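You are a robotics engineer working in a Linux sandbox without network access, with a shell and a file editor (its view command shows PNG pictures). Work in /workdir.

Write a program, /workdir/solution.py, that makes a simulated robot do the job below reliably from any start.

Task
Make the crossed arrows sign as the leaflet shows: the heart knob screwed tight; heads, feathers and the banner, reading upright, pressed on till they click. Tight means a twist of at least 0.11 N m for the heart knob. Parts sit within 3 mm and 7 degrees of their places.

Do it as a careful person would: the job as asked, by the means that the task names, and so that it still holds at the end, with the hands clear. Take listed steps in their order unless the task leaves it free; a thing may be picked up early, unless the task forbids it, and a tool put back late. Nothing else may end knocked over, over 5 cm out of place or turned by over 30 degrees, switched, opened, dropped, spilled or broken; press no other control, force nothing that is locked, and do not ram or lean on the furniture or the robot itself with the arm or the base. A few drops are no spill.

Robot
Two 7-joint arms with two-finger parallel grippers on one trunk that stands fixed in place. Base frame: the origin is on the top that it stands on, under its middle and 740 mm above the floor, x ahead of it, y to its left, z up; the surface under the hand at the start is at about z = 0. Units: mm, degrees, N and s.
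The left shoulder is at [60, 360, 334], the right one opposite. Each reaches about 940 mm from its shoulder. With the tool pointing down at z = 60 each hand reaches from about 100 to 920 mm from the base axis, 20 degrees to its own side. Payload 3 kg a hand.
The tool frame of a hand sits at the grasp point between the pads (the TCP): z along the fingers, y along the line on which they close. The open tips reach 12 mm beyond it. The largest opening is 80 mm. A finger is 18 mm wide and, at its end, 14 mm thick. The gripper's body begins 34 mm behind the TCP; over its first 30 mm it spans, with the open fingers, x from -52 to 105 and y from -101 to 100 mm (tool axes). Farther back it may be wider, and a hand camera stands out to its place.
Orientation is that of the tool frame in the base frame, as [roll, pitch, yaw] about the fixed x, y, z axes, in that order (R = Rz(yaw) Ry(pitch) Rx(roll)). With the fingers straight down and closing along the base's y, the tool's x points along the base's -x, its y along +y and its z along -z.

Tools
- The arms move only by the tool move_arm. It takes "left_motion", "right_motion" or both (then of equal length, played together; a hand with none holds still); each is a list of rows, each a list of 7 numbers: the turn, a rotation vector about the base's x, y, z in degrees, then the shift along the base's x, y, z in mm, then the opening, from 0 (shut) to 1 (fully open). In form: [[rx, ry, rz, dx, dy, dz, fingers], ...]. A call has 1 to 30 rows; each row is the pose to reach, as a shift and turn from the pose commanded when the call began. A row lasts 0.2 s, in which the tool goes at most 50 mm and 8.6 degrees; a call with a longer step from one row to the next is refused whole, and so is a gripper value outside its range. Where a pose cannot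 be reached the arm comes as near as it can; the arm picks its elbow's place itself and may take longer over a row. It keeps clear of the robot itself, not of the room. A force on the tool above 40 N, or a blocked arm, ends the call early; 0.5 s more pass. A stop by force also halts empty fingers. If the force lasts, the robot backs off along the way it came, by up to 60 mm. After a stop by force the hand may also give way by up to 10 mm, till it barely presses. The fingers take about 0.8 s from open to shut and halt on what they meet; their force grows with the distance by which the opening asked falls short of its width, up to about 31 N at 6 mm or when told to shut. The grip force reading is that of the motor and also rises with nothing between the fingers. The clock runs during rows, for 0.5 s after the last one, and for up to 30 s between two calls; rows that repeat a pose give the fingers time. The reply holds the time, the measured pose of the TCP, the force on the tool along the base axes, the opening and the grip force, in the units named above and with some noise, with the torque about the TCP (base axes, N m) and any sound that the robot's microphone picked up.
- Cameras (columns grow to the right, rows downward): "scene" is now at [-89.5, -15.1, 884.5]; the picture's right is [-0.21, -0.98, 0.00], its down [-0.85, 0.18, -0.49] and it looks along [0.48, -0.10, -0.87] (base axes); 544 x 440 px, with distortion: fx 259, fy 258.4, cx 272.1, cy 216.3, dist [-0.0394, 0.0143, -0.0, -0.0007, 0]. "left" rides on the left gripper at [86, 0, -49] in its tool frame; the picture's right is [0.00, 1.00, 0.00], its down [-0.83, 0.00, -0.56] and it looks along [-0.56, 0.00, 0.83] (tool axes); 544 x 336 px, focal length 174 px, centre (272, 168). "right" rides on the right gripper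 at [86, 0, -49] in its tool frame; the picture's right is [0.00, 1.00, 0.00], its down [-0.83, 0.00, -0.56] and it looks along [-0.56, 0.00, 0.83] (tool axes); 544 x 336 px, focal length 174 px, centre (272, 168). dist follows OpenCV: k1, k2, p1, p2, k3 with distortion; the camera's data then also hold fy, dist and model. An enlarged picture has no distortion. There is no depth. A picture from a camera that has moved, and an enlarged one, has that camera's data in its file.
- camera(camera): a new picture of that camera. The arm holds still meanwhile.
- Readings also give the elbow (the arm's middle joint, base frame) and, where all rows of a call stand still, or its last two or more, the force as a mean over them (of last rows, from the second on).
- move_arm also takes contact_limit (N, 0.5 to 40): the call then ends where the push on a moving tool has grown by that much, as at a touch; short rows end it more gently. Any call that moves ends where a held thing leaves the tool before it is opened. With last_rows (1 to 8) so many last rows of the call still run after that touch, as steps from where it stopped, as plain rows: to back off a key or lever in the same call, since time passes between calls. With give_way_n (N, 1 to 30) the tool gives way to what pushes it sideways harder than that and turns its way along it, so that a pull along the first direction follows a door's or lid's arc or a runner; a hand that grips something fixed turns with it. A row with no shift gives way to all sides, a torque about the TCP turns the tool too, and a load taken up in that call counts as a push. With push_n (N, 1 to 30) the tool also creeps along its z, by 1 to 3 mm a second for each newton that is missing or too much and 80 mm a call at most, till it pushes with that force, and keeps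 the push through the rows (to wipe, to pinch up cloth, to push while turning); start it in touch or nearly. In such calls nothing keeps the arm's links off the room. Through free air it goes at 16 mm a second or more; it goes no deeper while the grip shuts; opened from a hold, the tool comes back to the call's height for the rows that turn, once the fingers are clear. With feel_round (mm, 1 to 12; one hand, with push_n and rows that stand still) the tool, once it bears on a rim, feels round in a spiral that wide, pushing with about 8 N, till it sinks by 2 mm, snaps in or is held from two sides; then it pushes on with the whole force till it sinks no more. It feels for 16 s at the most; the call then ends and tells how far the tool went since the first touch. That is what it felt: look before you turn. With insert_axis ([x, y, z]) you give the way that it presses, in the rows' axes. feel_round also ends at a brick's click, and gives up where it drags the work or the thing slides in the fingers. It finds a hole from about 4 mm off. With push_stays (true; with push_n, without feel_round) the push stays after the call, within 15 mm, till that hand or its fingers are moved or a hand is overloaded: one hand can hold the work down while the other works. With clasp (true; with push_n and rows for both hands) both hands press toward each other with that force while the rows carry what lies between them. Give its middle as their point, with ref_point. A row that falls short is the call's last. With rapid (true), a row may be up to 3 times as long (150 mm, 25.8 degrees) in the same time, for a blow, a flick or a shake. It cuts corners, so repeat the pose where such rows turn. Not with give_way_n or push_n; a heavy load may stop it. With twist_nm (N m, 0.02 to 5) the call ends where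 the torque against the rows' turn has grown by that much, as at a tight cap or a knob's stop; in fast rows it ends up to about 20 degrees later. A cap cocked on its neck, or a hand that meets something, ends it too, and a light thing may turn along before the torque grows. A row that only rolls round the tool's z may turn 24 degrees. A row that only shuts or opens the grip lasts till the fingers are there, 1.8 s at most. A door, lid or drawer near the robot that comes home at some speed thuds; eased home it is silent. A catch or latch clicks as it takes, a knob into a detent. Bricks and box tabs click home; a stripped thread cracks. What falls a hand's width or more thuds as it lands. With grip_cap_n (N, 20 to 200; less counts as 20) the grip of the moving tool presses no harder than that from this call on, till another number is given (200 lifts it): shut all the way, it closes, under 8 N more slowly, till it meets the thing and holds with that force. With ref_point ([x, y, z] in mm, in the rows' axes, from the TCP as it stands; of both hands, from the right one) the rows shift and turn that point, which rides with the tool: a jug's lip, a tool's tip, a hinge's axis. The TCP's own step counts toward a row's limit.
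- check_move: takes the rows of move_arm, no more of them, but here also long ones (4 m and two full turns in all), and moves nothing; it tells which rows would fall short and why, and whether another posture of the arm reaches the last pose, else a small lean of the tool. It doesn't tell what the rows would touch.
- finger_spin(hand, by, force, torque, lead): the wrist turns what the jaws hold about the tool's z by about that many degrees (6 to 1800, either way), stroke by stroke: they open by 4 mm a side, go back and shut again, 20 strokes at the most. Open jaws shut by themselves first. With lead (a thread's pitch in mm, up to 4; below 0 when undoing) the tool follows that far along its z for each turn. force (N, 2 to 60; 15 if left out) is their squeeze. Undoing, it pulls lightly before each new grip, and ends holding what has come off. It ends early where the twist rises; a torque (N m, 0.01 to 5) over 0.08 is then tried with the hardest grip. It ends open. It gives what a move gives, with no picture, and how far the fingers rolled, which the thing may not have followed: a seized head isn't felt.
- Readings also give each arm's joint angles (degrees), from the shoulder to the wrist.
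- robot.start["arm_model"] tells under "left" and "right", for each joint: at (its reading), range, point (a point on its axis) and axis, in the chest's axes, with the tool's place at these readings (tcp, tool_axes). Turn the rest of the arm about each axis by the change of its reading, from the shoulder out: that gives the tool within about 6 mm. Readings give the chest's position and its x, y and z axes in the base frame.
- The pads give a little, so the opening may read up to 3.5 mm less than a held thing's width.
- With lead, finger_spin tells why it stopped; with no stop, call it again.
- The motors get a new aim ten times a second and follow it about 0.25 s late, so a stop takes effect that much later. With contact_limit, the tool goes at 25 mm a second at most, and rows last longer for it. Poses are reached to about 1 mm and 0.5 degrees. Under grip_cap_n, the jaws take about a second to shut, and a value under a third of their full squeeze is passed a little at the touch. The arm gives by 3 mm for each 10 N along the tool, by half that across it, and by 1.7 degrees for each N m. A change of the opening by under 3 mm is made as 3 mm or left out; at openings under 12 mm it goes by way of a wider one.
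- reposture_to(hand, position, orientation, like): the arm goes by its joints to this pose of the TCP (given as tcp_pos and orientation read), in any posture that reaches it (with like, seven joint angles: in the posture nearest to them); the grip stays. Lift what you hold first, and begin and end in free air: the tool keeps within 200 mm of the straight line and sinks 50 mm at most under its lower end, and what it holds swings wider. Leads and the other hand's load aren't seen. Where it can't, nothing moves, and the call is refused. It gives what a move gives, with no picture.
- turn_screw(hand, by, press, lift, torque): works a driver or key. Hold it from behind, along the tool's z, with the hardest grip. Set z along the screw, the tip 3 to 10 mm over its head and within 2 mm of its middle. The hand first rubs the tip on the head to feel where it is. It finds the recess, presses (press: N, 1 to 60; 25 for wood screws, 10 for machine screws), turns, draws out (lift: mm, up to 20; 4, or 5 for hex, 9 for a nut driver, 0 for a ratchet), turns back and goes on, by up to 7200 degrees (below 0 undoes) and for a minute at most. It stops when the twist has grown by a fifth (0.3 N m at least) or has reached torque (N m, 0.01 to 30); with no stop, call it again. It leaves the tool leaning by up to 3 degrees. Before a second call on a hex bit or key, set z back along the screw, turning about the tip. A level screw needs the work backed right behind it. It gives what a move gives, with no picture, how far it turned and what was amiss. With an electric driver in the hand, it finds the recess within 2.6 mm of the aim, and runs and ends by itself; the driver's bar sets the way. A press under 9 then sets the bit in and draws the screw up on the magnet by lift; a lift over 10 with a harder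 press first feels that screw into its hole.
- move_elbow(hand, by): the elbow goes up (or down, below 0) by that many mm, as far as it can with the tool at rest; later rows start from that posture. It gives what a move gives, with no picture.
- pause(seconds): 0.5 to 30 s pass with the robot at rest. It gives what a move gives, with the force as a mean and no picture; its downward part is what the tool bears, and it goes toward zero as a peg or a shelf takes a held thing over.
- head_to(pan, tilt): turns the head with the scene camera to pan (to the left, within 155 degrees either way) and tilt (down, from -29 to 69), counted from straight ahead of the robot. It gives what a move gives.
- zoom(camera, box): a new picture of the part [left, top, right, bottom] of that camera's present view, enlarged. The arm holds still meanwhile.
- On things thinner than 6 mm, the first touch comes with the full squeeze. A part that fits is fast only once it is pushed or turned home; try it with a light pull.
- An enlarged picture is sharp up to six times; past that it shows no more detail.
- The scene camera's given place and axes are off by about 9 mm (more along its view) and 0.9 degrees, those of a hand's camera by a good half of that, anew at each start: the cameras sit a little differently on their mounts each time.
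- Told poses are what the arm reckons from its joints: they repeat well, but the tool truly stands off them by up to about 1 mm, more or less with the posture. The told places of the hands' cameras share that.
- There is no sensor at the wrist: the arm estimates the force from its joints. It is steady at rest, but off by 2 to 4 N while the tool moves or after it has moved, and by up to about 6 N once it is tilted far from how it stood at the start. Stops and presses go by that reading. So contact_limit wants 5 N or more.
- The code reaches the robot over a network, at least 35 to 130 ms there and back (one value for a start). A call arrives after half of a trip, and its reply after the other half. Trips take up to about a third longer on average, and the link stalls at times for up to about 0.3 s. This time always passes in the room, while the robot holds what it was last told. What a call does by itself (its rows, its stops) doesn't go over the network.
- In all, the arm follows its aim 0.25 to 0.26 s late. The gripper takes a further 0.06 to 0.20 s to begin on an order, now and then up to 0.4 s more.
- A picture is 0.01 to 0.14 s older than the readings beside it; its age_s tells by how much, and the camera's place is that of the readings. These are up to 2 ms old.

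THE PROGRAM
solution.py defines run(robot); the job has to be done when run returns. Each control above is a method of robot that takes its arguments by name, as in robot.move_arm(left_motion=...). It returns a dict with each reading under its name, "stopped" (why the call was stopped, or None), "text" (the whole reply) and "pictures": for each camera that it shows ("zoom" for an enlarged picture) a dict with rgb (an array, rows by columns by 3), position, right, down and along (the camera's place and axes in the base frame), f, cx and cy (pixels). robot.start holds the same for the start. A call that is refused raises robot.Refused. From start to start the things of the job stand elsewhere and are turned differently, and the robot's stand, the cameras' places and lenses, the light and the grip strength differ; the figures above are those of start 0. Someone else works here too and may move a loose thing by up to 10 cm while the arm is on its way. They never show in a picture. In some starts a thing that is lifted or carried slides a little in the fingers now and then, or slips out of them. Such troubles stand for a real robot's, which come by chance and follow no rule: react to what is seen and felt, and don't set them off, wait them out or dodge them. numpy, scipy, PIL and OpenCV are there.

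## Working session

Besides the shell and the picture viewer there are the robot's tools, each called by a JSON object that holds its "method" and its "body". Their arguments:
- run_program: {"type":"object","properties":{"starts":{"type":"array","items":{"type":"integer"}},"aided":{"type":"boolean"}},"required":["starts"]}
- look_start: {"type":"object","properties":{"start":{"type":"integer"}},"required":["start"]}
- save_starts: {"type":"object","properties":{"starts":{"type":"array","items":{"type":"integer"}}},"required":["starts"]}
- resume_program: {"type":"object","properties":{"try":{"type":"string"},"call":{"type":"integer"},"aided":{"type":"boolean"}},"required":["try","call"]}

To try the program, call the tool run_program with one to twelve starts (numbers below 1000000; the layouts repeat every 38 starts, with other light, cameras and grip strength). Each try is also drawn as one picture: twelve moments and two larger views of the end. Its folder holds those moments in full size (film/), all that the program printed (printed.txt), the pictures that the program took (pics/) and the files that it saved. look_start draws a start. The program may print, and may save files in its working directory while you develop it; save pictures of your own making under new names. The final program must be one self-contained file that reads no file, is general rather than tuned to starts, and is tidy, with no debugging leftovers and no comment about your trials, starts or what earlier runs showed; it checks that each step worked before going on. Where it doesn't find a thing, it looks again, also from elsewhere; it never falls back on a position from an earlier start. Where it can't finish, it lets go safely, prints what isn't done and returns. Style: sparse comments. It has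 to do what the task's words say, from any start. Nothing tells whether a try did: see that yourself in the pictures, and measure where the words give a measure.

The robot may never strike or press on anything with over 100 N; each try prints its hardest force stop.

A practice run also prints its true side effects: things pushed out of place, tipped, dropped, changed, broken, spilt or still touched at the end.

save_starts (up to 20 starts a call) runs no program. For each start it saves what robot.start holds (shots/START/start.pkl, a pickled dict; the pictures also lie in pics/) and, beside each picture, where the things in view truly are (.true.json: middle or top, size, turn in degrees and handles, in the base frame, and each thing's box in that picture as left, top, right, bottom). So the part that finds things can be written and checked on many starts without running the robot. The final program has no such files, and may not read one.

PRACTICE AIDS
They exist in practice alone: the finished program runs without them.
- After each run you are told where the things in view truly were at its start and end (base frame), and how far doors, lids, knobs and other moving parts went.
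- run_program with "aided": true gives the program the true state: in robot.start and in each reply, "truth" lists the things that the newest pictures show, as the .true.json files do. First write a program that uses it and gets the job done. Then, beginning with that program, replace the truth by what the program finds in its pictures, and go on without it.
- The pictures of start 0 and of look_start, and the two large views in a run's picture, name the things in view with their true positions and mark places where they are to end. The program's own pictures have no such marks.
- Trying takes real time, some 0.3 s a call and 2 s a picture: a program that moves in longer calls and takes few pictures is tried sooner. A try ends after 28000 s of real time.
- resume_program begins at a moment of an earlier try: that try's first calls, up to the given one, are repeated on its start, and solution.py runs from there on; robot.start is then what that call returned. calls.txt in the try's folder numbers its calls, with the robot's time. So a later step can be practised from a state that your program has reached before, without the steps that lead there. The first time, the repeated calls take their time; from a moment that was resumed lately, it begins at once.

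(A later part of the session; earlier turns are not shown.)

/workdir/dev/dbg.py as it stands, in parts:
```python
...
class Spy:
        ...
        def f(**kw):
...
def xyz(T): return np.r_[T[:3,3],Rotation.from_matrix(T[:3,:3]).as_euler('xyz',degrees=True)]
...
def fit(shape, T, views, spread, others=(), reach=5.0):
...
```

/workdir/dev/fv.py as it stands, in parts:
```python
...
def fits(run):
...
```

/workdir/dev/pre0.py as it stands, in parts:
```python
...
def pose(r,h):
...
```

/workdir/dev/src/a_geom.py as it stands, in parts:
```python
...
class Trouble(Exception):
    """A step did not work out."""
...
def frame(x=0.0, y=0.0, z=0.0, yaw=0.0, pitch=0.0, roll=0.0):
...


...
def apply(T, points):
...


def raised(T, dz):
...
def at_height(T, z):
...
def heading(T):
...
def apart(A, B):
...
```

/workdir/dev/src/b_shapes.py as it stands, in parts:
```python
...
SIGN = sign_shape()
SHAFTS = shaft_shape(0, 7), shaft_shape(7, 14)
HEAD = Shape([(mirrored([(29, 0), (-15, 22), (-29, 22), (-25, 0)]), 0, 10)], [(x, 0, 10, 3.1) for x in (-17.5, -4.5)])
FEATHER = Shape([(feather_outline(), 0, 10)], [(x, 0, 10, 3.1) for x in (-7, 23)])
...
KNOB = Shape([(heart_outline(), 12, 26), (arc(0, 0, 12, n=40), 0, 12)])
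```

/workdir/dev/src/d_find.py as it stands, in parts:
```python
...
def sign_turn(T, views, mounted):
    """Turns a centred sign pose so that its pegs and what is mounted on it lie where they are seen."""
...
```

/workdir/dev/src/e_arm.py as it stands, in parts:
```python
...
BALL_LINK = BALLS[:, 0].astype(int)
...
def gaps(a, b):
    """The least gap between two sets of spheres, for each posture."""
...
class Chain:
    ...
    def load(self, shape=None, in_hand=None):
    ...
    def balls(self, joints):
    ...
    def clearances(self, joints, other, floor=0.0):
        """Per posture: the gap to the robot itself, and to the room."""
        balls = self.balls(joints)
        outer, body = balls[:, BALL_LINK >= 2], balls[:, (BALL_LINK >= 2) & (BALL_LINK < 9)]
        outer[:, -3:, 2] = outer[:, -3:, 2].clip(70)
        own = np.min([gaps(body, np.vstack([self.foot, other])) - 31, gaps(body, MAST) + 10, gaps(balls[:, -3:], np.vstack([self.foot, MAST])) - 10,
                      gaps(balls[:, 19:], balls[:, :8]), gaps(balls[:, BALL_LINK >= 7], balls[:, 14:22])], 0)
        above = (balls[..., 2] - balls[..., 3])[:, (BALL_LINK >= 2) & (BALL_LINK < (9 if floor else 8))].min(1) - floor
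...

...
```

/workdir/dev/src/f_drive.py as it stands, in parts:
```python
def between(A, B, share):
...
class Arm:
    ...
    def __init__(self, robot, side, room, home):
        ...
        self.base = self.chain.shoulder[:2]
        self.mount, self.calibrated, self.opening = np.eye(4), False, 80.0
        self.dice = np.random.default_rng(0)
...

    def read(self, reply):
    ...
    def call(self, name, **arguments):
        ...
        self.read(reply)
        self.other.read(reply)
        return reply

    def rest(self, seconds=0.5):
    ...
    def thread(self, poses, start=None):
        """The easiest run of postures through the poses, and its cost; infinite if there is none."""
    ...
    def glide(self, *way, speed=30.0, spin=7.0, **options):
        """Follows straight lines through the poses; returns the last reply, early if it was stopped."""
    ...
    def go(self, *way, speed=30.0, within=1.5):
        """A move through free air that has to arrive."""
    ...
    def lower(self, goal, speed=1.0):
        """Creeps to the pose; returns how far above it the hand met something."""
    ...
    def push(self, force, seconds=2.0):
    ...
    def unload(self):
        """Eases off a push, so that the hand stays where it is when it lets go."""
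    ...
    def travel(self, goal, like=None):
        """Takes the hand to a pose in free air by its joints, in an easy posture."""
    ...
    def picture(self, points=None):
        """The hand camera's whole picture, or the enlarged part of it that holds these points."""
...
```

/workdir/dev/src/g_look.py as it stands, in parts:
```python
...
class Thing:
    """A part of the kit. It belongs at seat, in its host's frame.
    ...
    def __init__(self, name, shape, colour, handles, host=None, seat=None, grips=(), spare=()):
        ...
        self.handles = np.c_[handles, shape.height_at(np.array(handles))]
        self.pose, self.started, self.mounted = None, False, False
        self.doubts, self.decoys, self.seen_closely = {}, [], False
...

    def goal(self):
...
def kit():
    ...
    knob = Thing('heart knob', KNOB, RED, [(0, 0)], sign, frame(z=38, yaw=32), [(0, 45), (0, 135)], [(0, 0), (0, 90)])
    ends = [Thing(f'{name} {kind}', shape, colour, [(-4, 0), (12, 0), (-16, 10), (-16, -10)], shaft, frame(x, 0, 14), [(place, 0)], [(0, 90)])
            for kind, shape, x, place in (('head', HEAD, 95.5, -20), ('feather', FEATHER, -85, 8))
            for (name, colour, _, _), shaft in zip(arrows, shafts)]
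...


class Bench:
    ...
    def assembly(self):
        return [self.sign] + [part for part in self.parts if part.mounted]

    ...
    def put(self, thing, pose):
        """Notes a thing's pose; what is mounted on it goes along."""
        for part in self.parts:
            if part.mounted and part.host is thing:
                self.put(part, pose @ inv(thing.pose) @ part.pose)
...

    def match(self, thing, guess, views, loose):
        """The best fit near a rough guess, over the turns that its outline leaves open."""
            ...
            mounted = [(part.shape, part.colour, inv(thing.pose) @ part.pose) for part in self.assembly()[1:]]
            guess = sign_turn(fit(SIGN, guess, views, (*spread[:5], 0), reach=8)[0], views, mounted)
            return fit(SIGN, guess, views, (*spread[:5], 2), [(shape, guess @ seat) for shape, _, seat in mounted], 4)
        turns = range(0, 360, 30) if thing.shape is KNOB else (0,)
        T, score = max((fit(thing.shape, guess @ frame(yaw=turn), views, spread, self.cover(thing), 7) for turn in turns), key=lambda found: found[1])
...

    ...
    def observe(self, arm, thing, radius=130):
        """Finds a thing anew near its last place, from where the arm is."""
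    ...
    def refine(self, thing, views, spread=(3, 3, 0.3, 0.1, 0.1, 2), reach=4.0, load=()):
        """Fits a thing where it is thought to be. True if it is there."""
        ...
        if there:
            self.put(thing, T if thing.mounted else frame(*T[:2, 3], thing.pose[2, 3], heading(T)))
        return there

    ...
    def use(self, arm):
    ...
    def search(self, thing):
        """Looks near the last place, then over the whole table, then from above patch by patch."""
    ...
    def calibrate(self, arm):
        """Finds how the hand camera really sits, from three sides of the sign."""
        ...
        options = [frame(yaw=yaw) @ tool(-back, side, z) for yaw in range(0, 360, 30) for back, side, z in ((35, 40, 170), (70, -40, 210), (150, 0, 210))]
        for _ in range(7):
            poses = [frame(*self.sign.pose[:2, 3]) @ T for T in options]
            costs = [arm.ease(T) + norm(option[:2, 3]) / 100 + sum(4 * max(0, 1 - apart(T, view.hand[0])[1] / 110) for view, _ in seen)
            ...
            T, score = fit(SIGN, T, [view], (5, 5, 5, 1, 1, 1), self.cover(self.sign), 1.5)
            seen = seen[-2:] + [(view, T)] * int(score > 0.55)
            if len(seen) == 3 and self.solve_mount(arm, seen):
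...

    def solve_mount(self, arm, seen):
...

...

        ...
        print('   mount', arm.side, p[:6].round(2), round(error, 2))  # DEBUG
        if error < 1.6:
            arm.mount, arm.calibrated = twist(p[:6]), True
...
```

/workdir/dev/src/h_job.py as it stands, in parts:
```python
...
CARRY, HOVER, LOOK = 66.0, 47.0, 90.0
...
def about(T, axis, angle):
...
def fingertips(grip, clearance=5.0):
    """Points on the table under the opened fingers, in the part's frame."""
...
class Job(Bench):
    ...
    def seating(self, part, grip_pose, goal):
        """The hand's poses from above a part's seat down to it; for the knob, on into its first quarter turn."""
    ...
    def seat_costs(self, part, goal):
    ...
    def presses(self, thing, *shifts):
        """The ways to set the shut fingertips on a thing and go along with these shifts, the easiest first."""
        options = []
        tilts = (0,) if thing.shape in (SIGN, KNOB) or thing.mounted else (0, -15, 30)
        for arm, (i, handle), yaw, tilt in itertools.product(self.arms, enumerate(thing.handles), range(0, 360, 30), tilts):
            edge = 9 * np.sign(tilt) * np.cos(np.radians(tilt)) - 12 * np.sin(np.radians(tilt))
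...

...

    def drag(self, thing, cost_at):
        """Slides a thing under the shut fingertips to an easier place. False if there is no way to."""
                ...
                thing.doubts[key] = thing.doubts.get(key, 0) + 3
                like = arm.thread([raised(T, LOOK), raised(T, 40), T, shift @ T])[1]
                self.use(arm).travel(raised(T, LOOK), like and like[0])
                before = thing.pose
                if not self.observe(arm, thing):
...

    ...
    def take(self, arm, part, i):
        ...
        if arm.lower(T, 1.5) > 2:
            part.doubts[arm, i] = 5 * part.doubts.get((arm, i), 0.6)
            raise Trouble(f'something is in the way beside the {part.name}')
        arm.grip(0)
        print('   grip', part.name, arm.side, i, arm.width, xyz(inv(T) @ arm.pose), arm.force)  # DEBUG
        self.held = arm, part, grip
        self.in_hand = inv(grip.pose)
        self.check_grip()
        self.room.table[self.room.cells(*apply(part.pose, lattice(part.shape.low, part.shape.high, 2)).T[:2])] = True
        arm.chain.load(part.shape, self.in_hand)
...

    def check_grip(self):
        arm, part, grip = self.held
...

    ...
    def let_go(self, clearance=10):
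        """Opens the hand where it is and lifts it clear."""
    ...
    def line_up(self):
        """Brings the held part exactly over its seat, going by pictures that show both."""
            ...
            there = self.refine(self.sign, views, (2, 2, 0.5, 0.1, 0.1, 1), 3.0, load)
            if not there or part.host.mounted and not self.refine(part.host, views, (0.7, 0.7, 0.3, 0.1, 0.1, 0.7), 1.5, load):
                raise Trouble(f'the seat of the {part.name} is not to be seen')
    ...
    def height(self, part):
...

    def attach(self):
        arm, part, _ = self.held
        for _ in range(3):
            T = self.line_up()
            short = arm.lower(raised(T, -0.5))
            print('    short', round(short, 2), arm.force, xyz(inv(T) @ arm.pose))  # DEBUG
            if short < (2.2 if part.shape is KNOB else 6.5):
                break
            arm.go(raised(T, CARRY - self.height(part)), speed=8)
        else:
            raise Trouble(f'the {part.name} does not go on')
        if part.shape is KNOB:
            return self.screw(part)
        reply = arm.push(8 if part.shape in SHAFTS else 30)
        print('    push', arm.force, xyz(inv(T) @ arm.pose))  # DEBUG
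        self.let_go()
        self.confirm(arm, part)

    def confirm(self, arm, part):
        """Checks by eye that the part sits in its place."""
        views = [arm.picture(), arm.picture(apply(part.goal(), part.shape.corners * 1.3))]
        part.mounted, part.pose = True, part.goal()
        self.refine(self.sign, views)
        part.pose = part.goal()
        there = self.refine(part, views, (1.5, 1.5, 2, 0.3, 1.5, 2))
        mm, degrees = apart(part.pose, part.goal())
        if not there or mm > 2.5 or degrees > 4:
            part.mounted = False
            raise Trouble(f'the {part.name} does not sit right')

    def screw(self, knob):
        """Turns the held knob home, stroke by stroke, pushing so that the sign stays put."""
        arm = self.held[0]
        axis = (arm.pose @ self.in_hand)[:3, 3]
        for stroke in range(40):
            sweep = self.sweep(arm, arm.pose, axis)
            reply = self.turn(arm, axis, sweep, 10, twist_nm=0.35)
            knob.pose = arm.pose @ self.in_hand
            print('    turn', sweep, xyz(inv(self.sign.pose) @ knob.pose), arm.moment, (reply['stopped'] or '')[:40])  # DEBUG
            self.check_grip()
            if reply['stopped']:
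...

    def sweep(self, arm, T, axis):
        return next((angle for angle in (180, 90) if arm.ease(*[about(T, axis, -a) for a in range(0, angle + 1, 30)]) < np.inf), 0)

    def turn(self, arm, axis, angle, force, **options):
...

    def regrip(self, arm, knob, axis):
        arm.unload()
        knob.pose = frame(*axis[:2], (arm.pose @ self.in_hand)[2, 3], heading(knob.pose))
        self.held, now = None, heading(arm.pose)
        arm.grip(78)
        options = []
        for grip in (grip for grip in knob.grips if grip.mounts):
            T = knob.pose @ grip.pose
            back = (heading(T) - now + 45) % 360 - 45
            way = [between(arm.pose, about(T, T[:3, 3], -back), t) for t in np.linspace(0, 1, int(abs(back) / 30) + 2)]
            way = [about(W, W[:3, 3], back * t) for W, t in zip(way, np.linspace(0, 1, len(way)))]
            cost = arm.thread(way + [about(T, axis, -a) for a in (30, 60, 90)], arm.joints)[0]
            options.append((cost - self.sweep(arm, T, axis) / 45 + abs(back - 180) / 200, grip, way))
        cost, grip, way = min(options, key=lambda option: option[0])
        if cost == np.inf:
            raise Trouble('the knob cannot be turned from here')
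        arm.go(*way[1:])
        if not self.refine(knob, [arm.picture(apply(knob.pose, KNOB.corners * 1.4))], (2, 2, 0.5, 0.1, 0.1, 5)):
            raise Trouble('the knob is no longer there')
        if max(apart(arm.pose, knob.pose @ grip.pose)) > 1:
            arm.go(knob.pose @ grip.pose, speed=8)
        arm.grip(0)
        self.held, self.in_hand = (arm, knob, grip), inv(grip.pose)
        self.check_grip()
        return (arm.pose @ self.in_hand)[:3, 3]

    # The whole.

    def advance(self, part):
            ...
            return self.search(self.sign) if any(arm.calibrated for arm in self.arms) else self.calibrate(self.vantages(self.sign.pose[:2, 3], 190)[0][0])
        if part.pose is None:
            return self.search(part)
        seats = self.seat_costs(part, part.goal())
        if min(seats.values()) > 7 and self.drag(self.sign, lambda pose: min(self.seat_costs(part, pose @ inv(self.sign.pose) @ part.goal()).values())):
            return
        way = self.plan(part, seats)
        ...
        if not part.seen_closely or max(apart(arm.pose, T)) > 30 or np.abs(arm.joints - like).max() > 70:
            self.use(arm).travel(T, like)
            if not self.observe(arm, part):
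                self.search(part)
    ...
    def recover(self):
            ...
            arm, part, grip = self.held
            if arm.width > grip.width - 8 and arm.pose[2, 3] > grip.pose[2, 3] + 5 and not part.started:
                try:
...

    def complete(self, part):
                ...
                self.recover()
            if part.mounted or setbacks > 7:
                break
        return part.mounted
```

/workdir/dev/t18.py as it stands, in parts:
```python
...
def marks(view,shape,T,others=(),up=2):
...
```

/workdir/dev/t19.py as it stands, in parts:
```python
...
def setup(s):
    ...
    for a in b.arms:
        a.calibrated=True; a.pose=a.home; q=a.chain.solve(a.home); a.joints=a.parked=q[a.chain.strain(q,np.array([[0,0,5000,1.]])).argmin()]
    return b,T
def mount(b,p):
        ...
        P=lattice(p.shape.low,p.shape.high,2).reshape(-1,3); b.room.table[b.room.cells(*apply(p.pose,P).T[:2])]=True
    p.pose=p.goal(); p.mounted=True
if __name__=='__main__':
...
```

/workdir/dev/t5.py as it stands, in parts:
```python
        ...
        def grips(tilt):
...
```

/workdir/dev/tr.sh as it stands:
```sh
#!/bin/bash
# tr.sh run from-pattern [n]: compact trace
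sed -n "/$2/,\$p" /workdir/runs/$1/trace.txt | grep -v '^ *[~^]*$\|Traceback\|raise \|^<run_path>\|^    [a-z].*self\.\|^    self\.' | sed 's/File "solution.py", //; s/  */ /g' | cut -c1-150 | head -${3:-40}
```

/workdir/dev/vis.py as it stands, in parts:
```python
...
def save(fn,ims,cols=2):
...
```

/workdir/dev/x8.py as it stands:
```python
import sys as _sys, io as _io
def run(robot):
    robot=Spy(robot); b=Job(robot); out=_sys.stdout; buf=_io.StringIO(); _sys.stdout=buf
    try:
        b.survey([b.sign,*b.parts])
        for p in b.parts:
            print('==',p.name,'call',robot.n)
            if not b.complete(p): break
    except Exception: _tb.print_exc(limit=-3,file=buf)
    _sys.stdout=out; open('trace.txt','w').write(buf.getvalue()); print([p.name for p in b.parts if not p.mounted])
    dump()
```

View /workdir/dev/v.png

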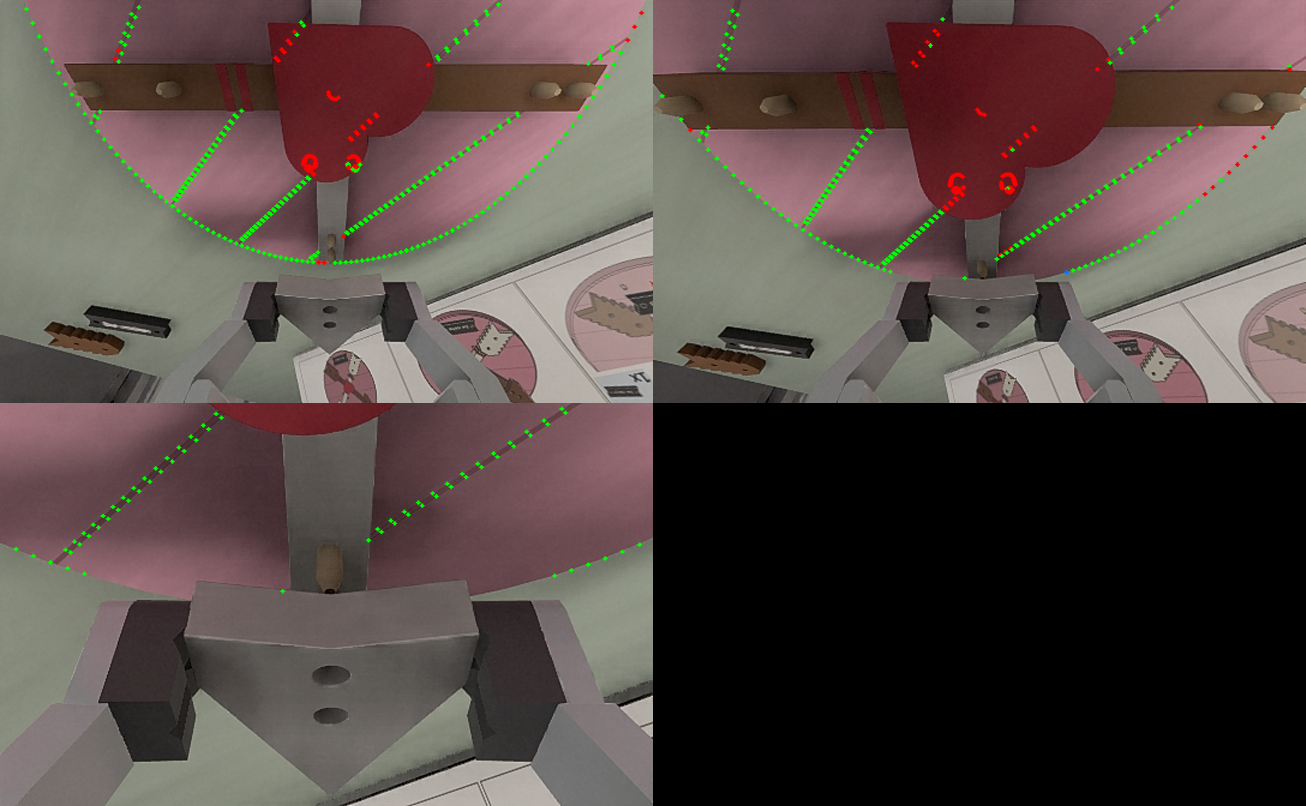

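```bash
cd /workdir; dev/tr.sh 027_start0 "== heart" 42 | cut -c1-100
```

```text
== heart knob call 103
 saw sign [324.5 -39. -2.8 -0.3 0.2 -87.8] 0.79 0.88
 saw sign [338.9 -37.7 -2.7 0.1 -0.3 -87.8] 0.78 0.87
 saw sign [331.5 -32. -2.4 0.1 0.8 -88.2] 0.79 0.6
 mount right [-0.3 -2.5 -6. 0.3 -0.1 0.5] 0.83
 saw heart knob [ 629. -405.1 0. 0. 0. -134.9] 0.98 0.99
 saw heart knob [ 629.1 -404.4 0. 0. 0. -134.9] 0.99 1.0
 fit heart knob [-0.7 0.2 -0.8 -0.1 -0.1 -0.3] 0.98
 grip heart knob right 10 42.2 [-0.1 0. -0.4 -0. 0.1 0.2] [ 0.3 -0.1 2.2]
 fit sign [-0.9 -0.8 0. -0. -0.1 0. ] 0.8
 held [-1.2 -0.4 -1.3 -0.4 -0.1 0.2] 0.98
 fit sign [-0. 0.1 -0. -0. -0.2 0. ] 0.82
 off [-0.2 0.1 17.7 -0.4 -0.1 0.1]
 held [-1.7 -0.4 -0.4 -0.4 -0.1 0.1] 1.0
 fit sign [ 0. -0.1 0.2 -0. -0.2 0. ] 0.84
 off [-0.1 -0.5 0.3 -0.1 -0.5 0. ]
 short 1.79 [0.4 0.3 0.2] [ 0. 0.6 -1.3 0.1 0.1 -0. ]
 turn 180 [ 0.9 -0.4 37.9 -0.5 -0.1 -148. ] [-0.1 -0. 0.1] 
 fit heart knob [ 3.8 -0.1 -1. 0.1 0. -0.5] 1.0
 turn 180 [-3. -2.6 37.4 0.1 0.1 31.6] [-0.1 0.1 0.1] 
 fit heart knob [-2.7 0.7 -1.2 -0.1 -0. -0. ] 1.0
 turn 180 [ -4.6 -3.2 36.9 0. 0.1 -148.3] [0.1 0.1 0.1] 
 fit heart knob [ 1.9 -0.5 -1.6 0. 0. -0.1] 1.0
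 turn 180 [-6.6 -4.6 36.8 0.3 0. 31.6] [-0. 0.2 -0. ] 
 fit heart knob [-2.4 0.6 -1.6 -0.1 -0. 0.5] 1.0
 turn 180 [ -8.5 -4.9 36.5 0.4 0.4 -148.2] [0. 0.4 0. ] 
 fit heart knob [ 2.4 -0.3 -1.8 0. 0. 0.1] 1.0
 turn 180 [-11.3 -6.6 35.8 0.1 -0.1 32.3] [-0.2 0.3 0.1] 
 fit heart knob [-2.9 0.4 -1.5 -0. -0. 0.3] 1.0
 turn 180 [ -13. -7.3 35.5 0. 0. -147.1] [-0.1 0.1 0.2] 
 fit heart knob [ 2.6 0.4 -1.8 0.1 0. -0.2] 1.0
 turn 180 [-14.9 -9.3 35.9 0.1 -0.1 33. ] [-0.1 -0.2 0.1] 
 fit heart knob [-2.9 0.5 -2.3 -0.1 -0. 0.3] 0.98
 turn 180 [ -18.2 -10.1 35.3 -0.1 -0.1 -146.7] [-0.1 0.2 -0. ] 
 fit heart knob [ 2.7 -0. -2.4 0.1 0.1 0.2] 1.0
 turn 180 [-19.9 -11.6 35. 0.1 0.1 33.8] [-0.1 0.1 0.1] 
 fit heart knob [-1.3 -0.1 -2.5 -0.1 -0. -0.1] 0.98
 turn 180 [ -20.4 -11.5 34.7 0.1 0.1 -145.8] [-0.1 0.1 0. ] 
 fit heart knob [ 2.1 0.2 -3.1 0.1 0.1 -0.1] 1.0
 turn 180 [-22.2 -12.6 34.5 -0.1 -0.1 34.1] [-0.2 0. 0.1] 
 fit heart knob [-2.3 0.4 -3. -0.1 -0. 0.3] 1.0
 turn 180 [-24.3 -12.6 34.2 0.1 0.1 2.8] [0.2 0.5 0.2] stopped in row 7 (right hand): the torqu
```

```bash
cd /workdir; python3 dev/fv.py replay 104 122; python3 - <<'E'
import sys; sys.path.insert(0,'/workdir/dev')
from fv import *
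F,args=fits('replay'); I=[i for i,f in enumerate(F) if 104<=f[0]<=122 and f[1]==0]; i=I[-2]; a=list(args(i)); print(xyz(a[1]),a[3],a[5])
ims=[]
T,s=fit(*a); ims.append(marks(a[2][0],SIGN,T,a[4],1.5))
for k in range(4):
    a[1]=T; T,s=fit(*a); print(xyz(T),s)
ims.append(marks(a[2][0],SIGN,T,a[4],1.5)); save('dev/v.png',ims,2)
E
```

```text
61 108 sign [326.2 -39.3  -2.7   0.3   0.9   0. ] 0.36
62 108 sign [324.5 -39.   -2.8  -0.3   0.2 -87.8] 0.88
63 109 sign [324.5 -39.   -2.7  -0.3   0.2 -87.8] 0.77
64 109 sign [324.5 -39.1  -2.7  -0.3   0.2 -87.8] 0.9
65 109 sign [324.5 -39.1  -2.7  -0.3   0.2 -87.8] 0.9
66 112 sign [337.5 -37.2  -2.7  -0.5  -0.7   0. ] 0.38
67 112 sign [338.9 -37.7  -2.7   0.1  -0.3 -87.8] 0.87
68 113 sign [338.8 -37.6  -2.7   0.1  -0.3 -87.8] 0.78
69 113 sign [338.8 -37.6  -2.7   0.1  -0.3 -87.8] 0.89
70 113 sign [338.8 -37.6  -2.7   0.1  -0.3 -87.8] 0.89
71 116 sign [331.6 -32.1  -2.5   0.8  -0.1  -0. ] 0.3
72 116 sign [331.5 -32.   -2.4   0.1   0.8 -88.2] 0.6
73 117 sign [331.5 -31.9  -2.5   0.1   0.7 -88.2] 0.58
74 117 sign [331.4 -31.9  -2.5   0.1   0.6 -88.1] 0.56
75 117 sign [331.3 -31.9  -2.5   0.2   0.7 -88. ] 0.57
76 122 knob [ 629.  -405.1    0.     0.     0.  -134.9] 0.99
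77 122 knob [ 629.  -405.1    0.     0.     0.  -134.9] 0.99
78 122 knob [ 626.9 -412.5    0.     0.     0.   -89.5] 0.36
79 122 knob [ 629.6 -414.2    0.     0.     0.   -41.3] 0.49
80 122 knob [ 630.4 -409.2    0.     0.     0.    -1.7] 0.57
81 122 knob [ 630.5 -409.2    0.     0.     0.    -1.7] 0.56
82 122 knob [ 638.  -400.8    0.     0.     0.    32.1] 0.4
83 122 knob [ 636.6 -404.6    0.     0.     0.    82.7] 0.42
84 122 knob [ 633.3 -406.2    0.     0.     0.    92.2] 0.59
85 122 knob [ 637.9 -405.5    0.     0.     0.   127.5] 0.53
86 122 knob [ 637.7 -400.1    0.     0.     0.   144.7] 0.4
87 122 knob [ 634. -405.    0.    0.    0. -152.] 0.46
[331.45 -31.89  -2.48   0.09   0.67 -88.18] (10, 10, 4.0, 1.0, 1.0, 2) 4
[331.03 -30.28  -2.98   0.25   0.08 -87.78] 0.9124837802239245
[331.03 -30.27  -2.99   0.26   0.08 -87.78] 0.9061429692193821
[331.03 -30.27  -2.98   0.26   0.08 -87.78] 0.9061431793383051
[331.03 -30.26  -2.99   0.26   0.08 -87.78] 0.9061436217345094
```

View /workdir/dev/v.png

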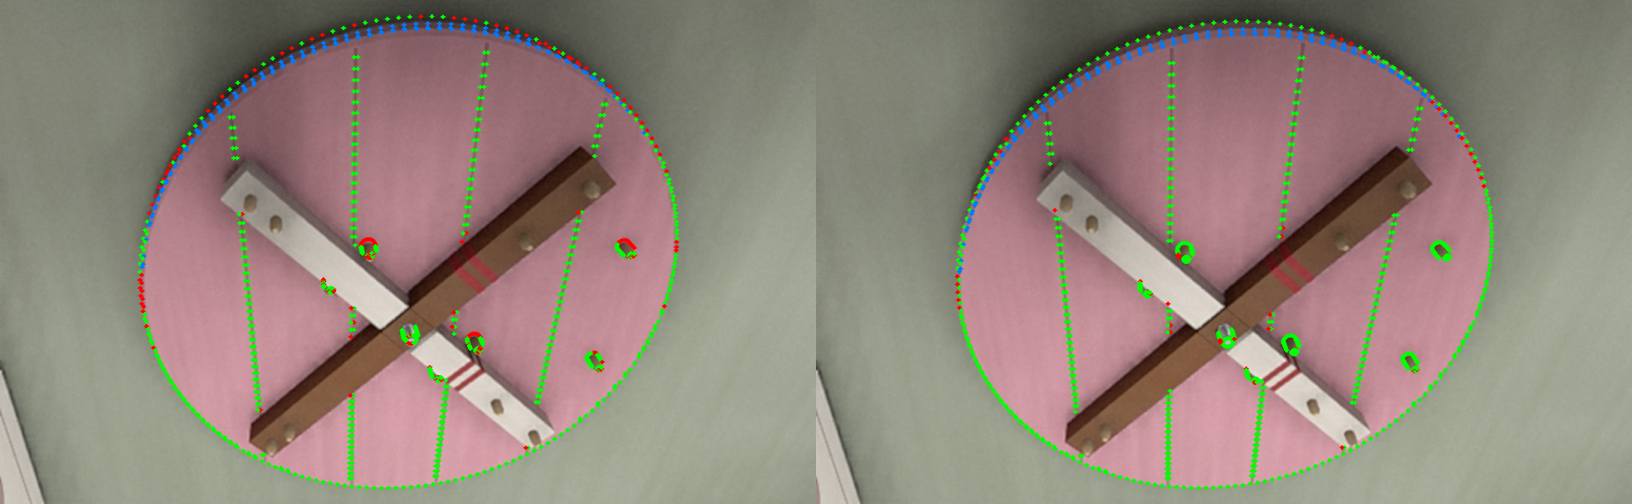

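```bash
cd /workdir; python3 - <<'E'
p='dev/src/e_arm.py'; s=open(p).read()
s=s.replace('''                      gaps(balls[:, 19:], balls[:, :8]),''','''                      gaps(balls[:, BALL_LINK == 4], other[:22]) - 140, gaps(balls[:, 19:], balls[:, :8]),''')
open(p,'w').write(s)

p='dev/src/f_drive.py'; s=open(p).read()
s=s.replace("self.mount, self.calibrated, self.opening = np.eye(4), False, 80.0","self.mount, self.calibrated, self.opening, self.clicks = np.eye(4), False, 80.0, 0")
s=s.replace('''        self.other.read(reply)
        return reply''','''        self.other.read(reply)
        self.clicks += 'click' in reply['text']
        return reply''')
open(p,'w').write(s)

p='dev/src/g_look.py'; s=open(p).read()
s=s.replace('''            guess = sign_turn(fit(SIGN, guess, views, (*spread[:5], 0), reach=8)[0], views, mounted)
            return fit(SIGN, guess, views, (*spread[:5], 2), [(shape, guess @ seat) for shape, _, seat in mounted], 4)
''','''            T, score = sign_turn(fit(SIGN, guess, views, (10, 10, 4 * loose, loose / 4, loose / 4, 0), reach=8)[0], views, mounted), -1
            for x, y in ((0, 0), (0, 0), (2.5, 0), (-2.5, 0), (0, 2.5), (0, -2.5)):
                if score < 0.85:
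                    guess = frame(*T[:3, 3], heading(T)) @ frame(x, y)
                    found = fit(SIGN, guess, views, (*spread[:5], 2), [(shape, guess @ seat) for shape, _, seat in mounted], 4)
                    T, score = max((T, score), found, key=lambda found: found[1])
            return T, score
''')
s=s.replace("int(score > 0.55)","int(score > 0.7)").replace("if error < 1.6:","if error < 0.8:").replace("        for _ in range(7):\n            poses","        for _ in range(9):\n            poses")
s=s.replace('''    ends = [Thing(f'{name} {kind}', shape, colour, [(-4, 0), (12, 0), (-16, 10), (-16, -10)], shaft, frame(x, 0, 14), [(place, 0)], [(0, 90)])
            for kind, shape, x, place in (('head', HEAD, 95.5, -20), ('feather', FEATHER, -85, 8))''','''    ends = [Thing(f'{name} {kind}', shape, colour, [(middle, 0), (middle + 18, 0), (-16, 10), (-16, -10)], shaft, frame(x, 0, 14), [(place, 0)], [(0, 90)])
            for kind, shape, x, place, middle in (('head', HEAD, 95.5, -20, -11), ('feather', FEATHER, -85, 8, 8))''')
s=s.replace('''        return [self.sign] + [part for part in self.parts if part.mounted]''','''        return [self.sign] + [part for part in self.parts if part.placed]''')
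s=s.replace("            if part.mounted and part.host is thing:","            if part.placed and part.host is thing:")
s=s.replace("self.put(thing, T if thing.mounted else","self.put(thing, T if thing.placed else")
s=s.replace("self.pose, self.started, self.mounted = None, False, False","self.pose, self.placed, self.done = None, False, False")
open(p,'w').write(s)

p='dev/src/h_job.py'; s=open(p).read()
s=s.replace("or thing.mounted else (0, -15, 30)","or thing.placed else (0, -15, 30)")
s=s.replace("for arm, (i, handle), yaw, tilt in itertools.product(self.arms, enumerate(thing.handles),","handles = thing.handles[:1] if thing.placed else thing.handles\n        for arm, (i, handle), yaw, tilt in itertools.product(self.arms, enumerate(handles),")
s=s.replace("part.host.mounted and","part.host.placed and")
a=s.index("    def attach(self):"); b=s.index("    def sweep(self")
s=s[:a]+'''    def attach(self):
        arm, part, _ = self.held
        for _ in range(3):
            T = self.line_up()
            clicks = arm.clicks
            short = arm.lower(raised(T, -0.5))
            print('    short', round(short, 2), arm.force, xyz(inv(T) @ arm.pose))  # DEBUG
            if short < (2.5 if part.shape is KNOB else 6.5):
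                break
            arm.go(raised(T, CARRY - self.height(part)), speed=8)
        else:
            raise Trouble(f'the {part.name} does not go on')
        part.pose, part.placed = arm.pose @ self.in_hand, True
        if part.shape is KNOB:
            return self.screw(part)
        arm.push(8 if part.shape in SHAFTS else 30)
        print('    push', arm.force, xyz(inv(T) @ arm.pose))  # DEBUG
        home = arm.pose[2, 3] - T[2, 3] < 2 if part.shape in SHAFTS else arm.clicks > clicks
        self.let_go()
        part.pose = part.goal()
        self.confirm(arm, part)
        part.done = home

    def confirm(self, arm, part):
        """Checks by eye that the part sits in its place."""
        views = [arm.picture(), arm.picture(apply(part.pose, part.shape.corners * 1.3))]
        self.refine(self.sign, views)
        there = self.refine(part, views, (1.5, 1.5, 0.3, 0.1, 0.3, 2))
        mm, degrees = apart(part.pose, part.goal())
        if not there or mm > 2.8 or degrees > 4:
            part.placed = part.seen_closely = False
            raise Trouble(f'the {part.name} does not sit right')

    def press(self, part):
        """Presses a part that stands in its place home with the shut fingertips."""
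        for _, key, local in self.presses(part)[:1]:
            arm = key[0]
            if not arm.calibrated:
                return self.calibrate(arm)
            part.doubts[key] = part.doubts.get(key, 0) + 2
            self.approach(arm, part.pose @ local)
            if not self.refine(self.sign, [arm.picture()]):
                return self.search(self.sign)
            self.confirm(arm, part)
            T, clicks = at_height(part.pose, self.height(part)) @ local, arm.clicks
            arm.opening = 0
            arm.go(raised(T, 18))
            arm.lower(raised(T, -0.5))
            arm.push(10 if part.shape in SHAFTS else 30, 3)
            proud = arm.pose[2, 3] - T[2, 3]
            print('    press', proud, arm.force)  # DEBUG
            arm.unload()
            arm.glide(raised(T, LOOK), speed=15)
            self.confirm(arm, part)
            part.done = arm.clicks > clicks or proud < (2 if part.shape in SHAFTS else 0.8)
            if part.done:
                return
        raise Trouble(f'the {part.name} is not pressed home')

    def retake(self, knob):
        """Grips the knob where it stands on the stud, and goes on turning it."""
        seats = self.seat_costs(knob, knob.pose)
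        arm, i = min(seats, key=seats.get)
        if not arm.calibrated:
            return self.calibrate(arm)
        self.sign.doubts[knob, arm, i] = self.sign.doubts.get((knob, arm, i), 0) + 2.5
        grip = knob.grips[i]
        self.approach(arm, knob.pose @ grip.pose, *self.seating(knob, grip.pose, knob.pose)[2:])
        if not self.refine(self.sign, [arm.picture()]):
            return self.search(self.sign)
        centred, before = frame(*self.sign.pose[:2, 3], 35), knob.pose
        views = [arm.picture(apply(centred, KNOB.corners * 1.5))]
        knob.pose, score = self.match(knob, centred, views, 0.2)
        if score < 0.75 or norm(knob.pose[:2, 3] - centred[:2, 3]) > 3:
            knob.placed = knob.seen_closely = False
            raise Trouble('the knob is not on the stud')
        knob.pose = centred @ frame(yaw=heading(knob.pose))
        if apart(before, knob.pose)[1] < 20:
            arm.opening = 70
            arm.go(raised(knob.pose @ grip.pose, 30))
            if arm.lower(knob.pose @ grip.pose, 1.5) > 2:
                raise Trouble('something is in the way beside the knob')
            self.clasp(arm, knob, grip)
            self.screw(knob)

    def screw(self, knob):
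        """Turns the held knob home, stroke by stroke, pushing so that the sign stays put."""
        arm = self.held[0]
        for _ in range(40):
            axis = (arm.pose @ self.in_hand)[:3, 3]
            reply = self.turn(arm, axis, self.sweep(arm, arm.pose, axis), 10, twist_nm=0.35)
            print('    turn', xyz(inv(self.sign.pose) @ arm.pose @ self.in_hand), arm.moment, (reply['stopped'] or '')[:40])  # DEBUG
            self.check_grip()
            if reply['stopped'] and self.tighten(arm, axis):
                self.let_go(20)
                views = [arm.picture(), arm.picture(apply(knob.pose, KNOB.corners * 1.3))]
                there = self.refine(knob, views, (2, 2, 2, 0.3, 0.3, 4))
                knob.pose, knob.done = frame(*knob.pose[:2, 3], 32, heading(knob.pose)), there
                return
            self.regrip(arm, knob, axis)
        raise Trouble('the knob does not get tight')

    def tighten(self, arm, axis):
        """Turns a little further, toward upright, and feels whether the twist stays."""
        self.turn(arm, axis, np.clip(heading(inv(self.sign.pose) @ arm.pose @ self.in_hand), 4, 10), 18)
        twists = [arm.moment[2]] + [arm.rest() and arm.moment[2] for _ in range(3)]
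        print('    twist', np.round(twists, 2), xyz(inv(self.sign.pose) @ arm.pose @ self.in_hand))  # DEBUG
        return np.mean(twists) > 0.22

'''+s[b:]
a=s.index("    def regrip(self"); b=s.index("    # The whole.")
s=s[:a]+'''    def regrip(self, arm, knob, axis):
        arm.unload()
        knob.pose = frame(*axis[:2], (arm.pose @ self.in_hand)[2, 3], heading(arm.pose @ self.in_hand))
        self.held, now = None, heading(arm.pose)
        arm.chain.load()
        arm.grip(78)
        options = []
        for grip in (grip for grip in knob.grips if grip.mounts):
            T = knob.pose @ grip.pose
            back = (heading(T) - now + 45) % 360 - 45
            way = [between(arm.pose, about(T, T[:3, 3], -back), t) for t in np.linspace(0, 1, int(abs(back) / 30) + 2)]
            way = [about(W, W[:3, 3], back * t) for W, t in zip(way, np.linspace(0, 1, len(way)))]
            cost = arm.thread(way + [about(T, axis, -a) for a in (30, 60, 90)], arm.joints)[0]
            options.append((cost - self.sweep(arm, T, axis) / 45 + abs(back - 180) / 200, grip, way))
        cost, grip, way = min(options, key=lambda option: option[0])
        if cost == np.inf:
            raise Trouble('the knob cannot be turned from here')
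        arm.go(*way[1:])
        seen, score = fit(KNOB, knob.pose, [arm.picture(apply(knob.pose, KNOB.corners * 1.4))], (2, 2, 1.5, 0.1, 0.1, 5), reach=4)
        print('      knob', xyz(inv(knob.pose) @ seen), round(score, 2))  # DEBUG
        if score < 0.6:
            raise Trouble('the knob is not where it was left')
        if norm((seen - knob.pose)[:2, 3]) > 2.5 or apart(seen, knob.pose)[1] > 4:
            arm.go(frame(*seen[:2, 3], knob.pose[2, 3], heading(seen)) @ grip.pose, speed=8)
        self.clasp(arm, knob, grip)

'''+s[b:]
s=s.replace('''        arm.grip(0)
        print('   grip', part.name, arm.side, i, arm.width, xyz(inv(T) @ arm.pose), arm.force)  # DEBUG
        self.held = arm, part, grip
        self.in_hand = inv(grip.pose)
        self.check_grip()
''','''        self.clasp(arm, part, grip)
        print('   grip', part.name, arm.side, i, arm.width, xyz(inv(T) @ arm.pose), arm.force)  # DEBUG
''')
s=s.replace('''    def check_grip(self):''','''    def clasp(self, arm, part, grip):
        arm.grip(0)
        self.held, self.in_hand = (arm, part, grip), inv(grip.pose)
        self.check_grip()

    def check_grip(self):''')
s=s.replace('''    def drag(self, thing, cost_at):''','''    def approach(self, arm, T, *onward):
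        """Takes the hand to where it looks down on the pose T, in a posture that suits T and the poses after it."""
        run = arm.thread([raised(T, LOOK), raised(T, 40), T, *onward])[1]
        self.use(arm).travel(raised(T, LOOK), run and run[0])

    def drag(self, thing, cost_at):''')
s=s.replace('''                like = arm.thread([raised(T, LOOK), raised(T, 40), T, shift @ T])[1]
                self.use(arm).travel(raised(T, LOOK), like and like[0])
''','''                self.approach(arm, T, shift @ T)
''')
s=s.replace('''        if part.pose is None:
            return self.search(part)
        seats =''','''        if part.pose is None:
            return self.search(part)
        if part.placed:
            return self.retake(part) if part.shape is KNOB else self.press(part)
        seats =''')
s=s.replace('''            self.use(arm).travel(T, like)
            if not self.observe(arm, part):''','''            part.doubts[arm, i] = part.doubts.get((arm, i), 0) + 4
            self.use(arm).travel(T, like)
            part.doubts[arm, i] -= 4
            if not self.observe(arm, part):''')
s=s.replace("part.doubts[arm, i] = 5 * part.doubts.get((arm, i), 0.6)","part.doubts[arm, i] = part.doubts.get((arm, i), 0) + 4")
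s=s.replace("and not part.started:","and not part.placed:")
s=s.replace("if part.mounted or setbacks > 7:","if part.done or setbacks > 11:").replace("        return part.mounted","        return part.done").replace("range(40):\n            try:","range(60):\n            try:")
s=s.replace('''            if reply['stopped'] and self.tighten(arm, axis):
                self.let_go(20)
                views = [arm.picture(), arm.picture(apply(knob.pose, KNOB.corners * 1.3))]
                there = self.refine(knob, views, (2, 2, 2, 0.3, 0.3, 4))
                knob.pose, knob.done = frame(*knob.pose[:2, 3], 32, heading(knob.pose)), there
                return
''','''            self.put(self.sign, frame(*axis[:2], 0, heading(self.sign.pose)))
            if reply['stopped'] and self.tighten(arm, axis):
                self.let_go(20)
                views = [arm.picture(), arm.picture(apply(knob.pose, KNOB.corners * 1.3))]
                knob.done = self.refine(knob, views, (2, 2, 2, 0.3, 0.3, 4)) and knob.pose[2, 3] < 35
                knob.pose = frame(*self.sign.pose[:2, 3], 32, heading(knob.pose))
                self.sign.seen_closely = self.refine(self.sign, views)
                return
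''')
open(p,'w').write(s)
E
sed -i 's/not p.mounted/not p.done/' dev/x8.py; sed -i 's/p.mounted=True/p.placed=True/; s/np.array(\[\[0,0,5000,1.\]\])/np.array([[0,0,5000,1.]])/' dev/t19.py; grep -n "mounted" dev/src/*.py | cut -c1-140
(python3 dev/t19.py $(seq 0 18) > /tmp/a.txt 2>&1 &  python3 dev/t19.py $(seq 19 37) > /tmp/b.txt 2>&1; wait); cat /tmp/a.txt /tmp/b.txt | grep "DRAG\|SHIFT\|!\|Error"; dev/mk.sh dev/x8.py
```

```text
dev/src/d_find.py:89:def sign_turn(T, views, mounted):
dev/src/d_find.py:90:    """Turns a centred sign pose so that its pegs and what is mounted on it lie where they are seen."""
dev/src/d_find.py:99:    for shape, colour, seat in mounted:
dev/src/g_look.py:66:        """Notes a thing's pose; what is mounted on it goes along."""
dev/src/g_look.py:76:            mounted = [(part.shape, part.colour, inv(thing.pose) @ part.pose) for part in self.assembly()[1:]]
dev/src/g_look.py:77:            T, score = sign_turn(fit(SIGN, guess, views, (10, 10, 4 * loose, loose / 4, loose / 4, 0), reach=8)[0], vie
dev/src/g_look.py:81:                    found = fit(SIGN, guess, views, (*spread[:5], 2), [(shape, guess @ seat) for shape, _, seat in moun
dev/src/h_job.py:70:        """Bare places near start to lay a part down; with seats, only those from which it can be mounted with ease."""
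3 sign [ 381 -510  -85] r r r DRAG(142,-459) lrelay-15 r r r 4s
4 sign [325 -47 -88] l l DRAG(185,-368) r r rrelay-15 rrelay-15 r 7s
13 sign [360  11   3] l l l r DRAG(179,286) r l r 4s
18 sign [263 -32  78] DRAG(496,30) l r lrelay15 l rrelay15 lrelay-15 l 8s
19 sign [ 344 -394 -104] l r rrelay30 rrelay0 l l r rrelay0!4 10s
20 sign [ 374 -434  -87] DRAG(179,-392) r r r rrelay-15 l r r 8s
22 sign [385  15  89] r l lrelay30 l rrelay-15 l l SHIFT 6s
34 sign [ 295 -353  139] l rrelay0 rrelay0 SHIFT rrelay0 l ? r 11s
```

```bash
cd /workdir; wc -l dev/src/*.py
```

```text
   89 dev/src/a_geom.py
  110 dev/src/b_shapes.py
  147 dev/src/c_fit.py
  128 dev/src/d_find.py
  155 dev/src/e_arm.py
  262 dev/src/f_drive.py
  228 dev/src/g_look.py
  505 dev/src/h_job.py
 1624 total
```

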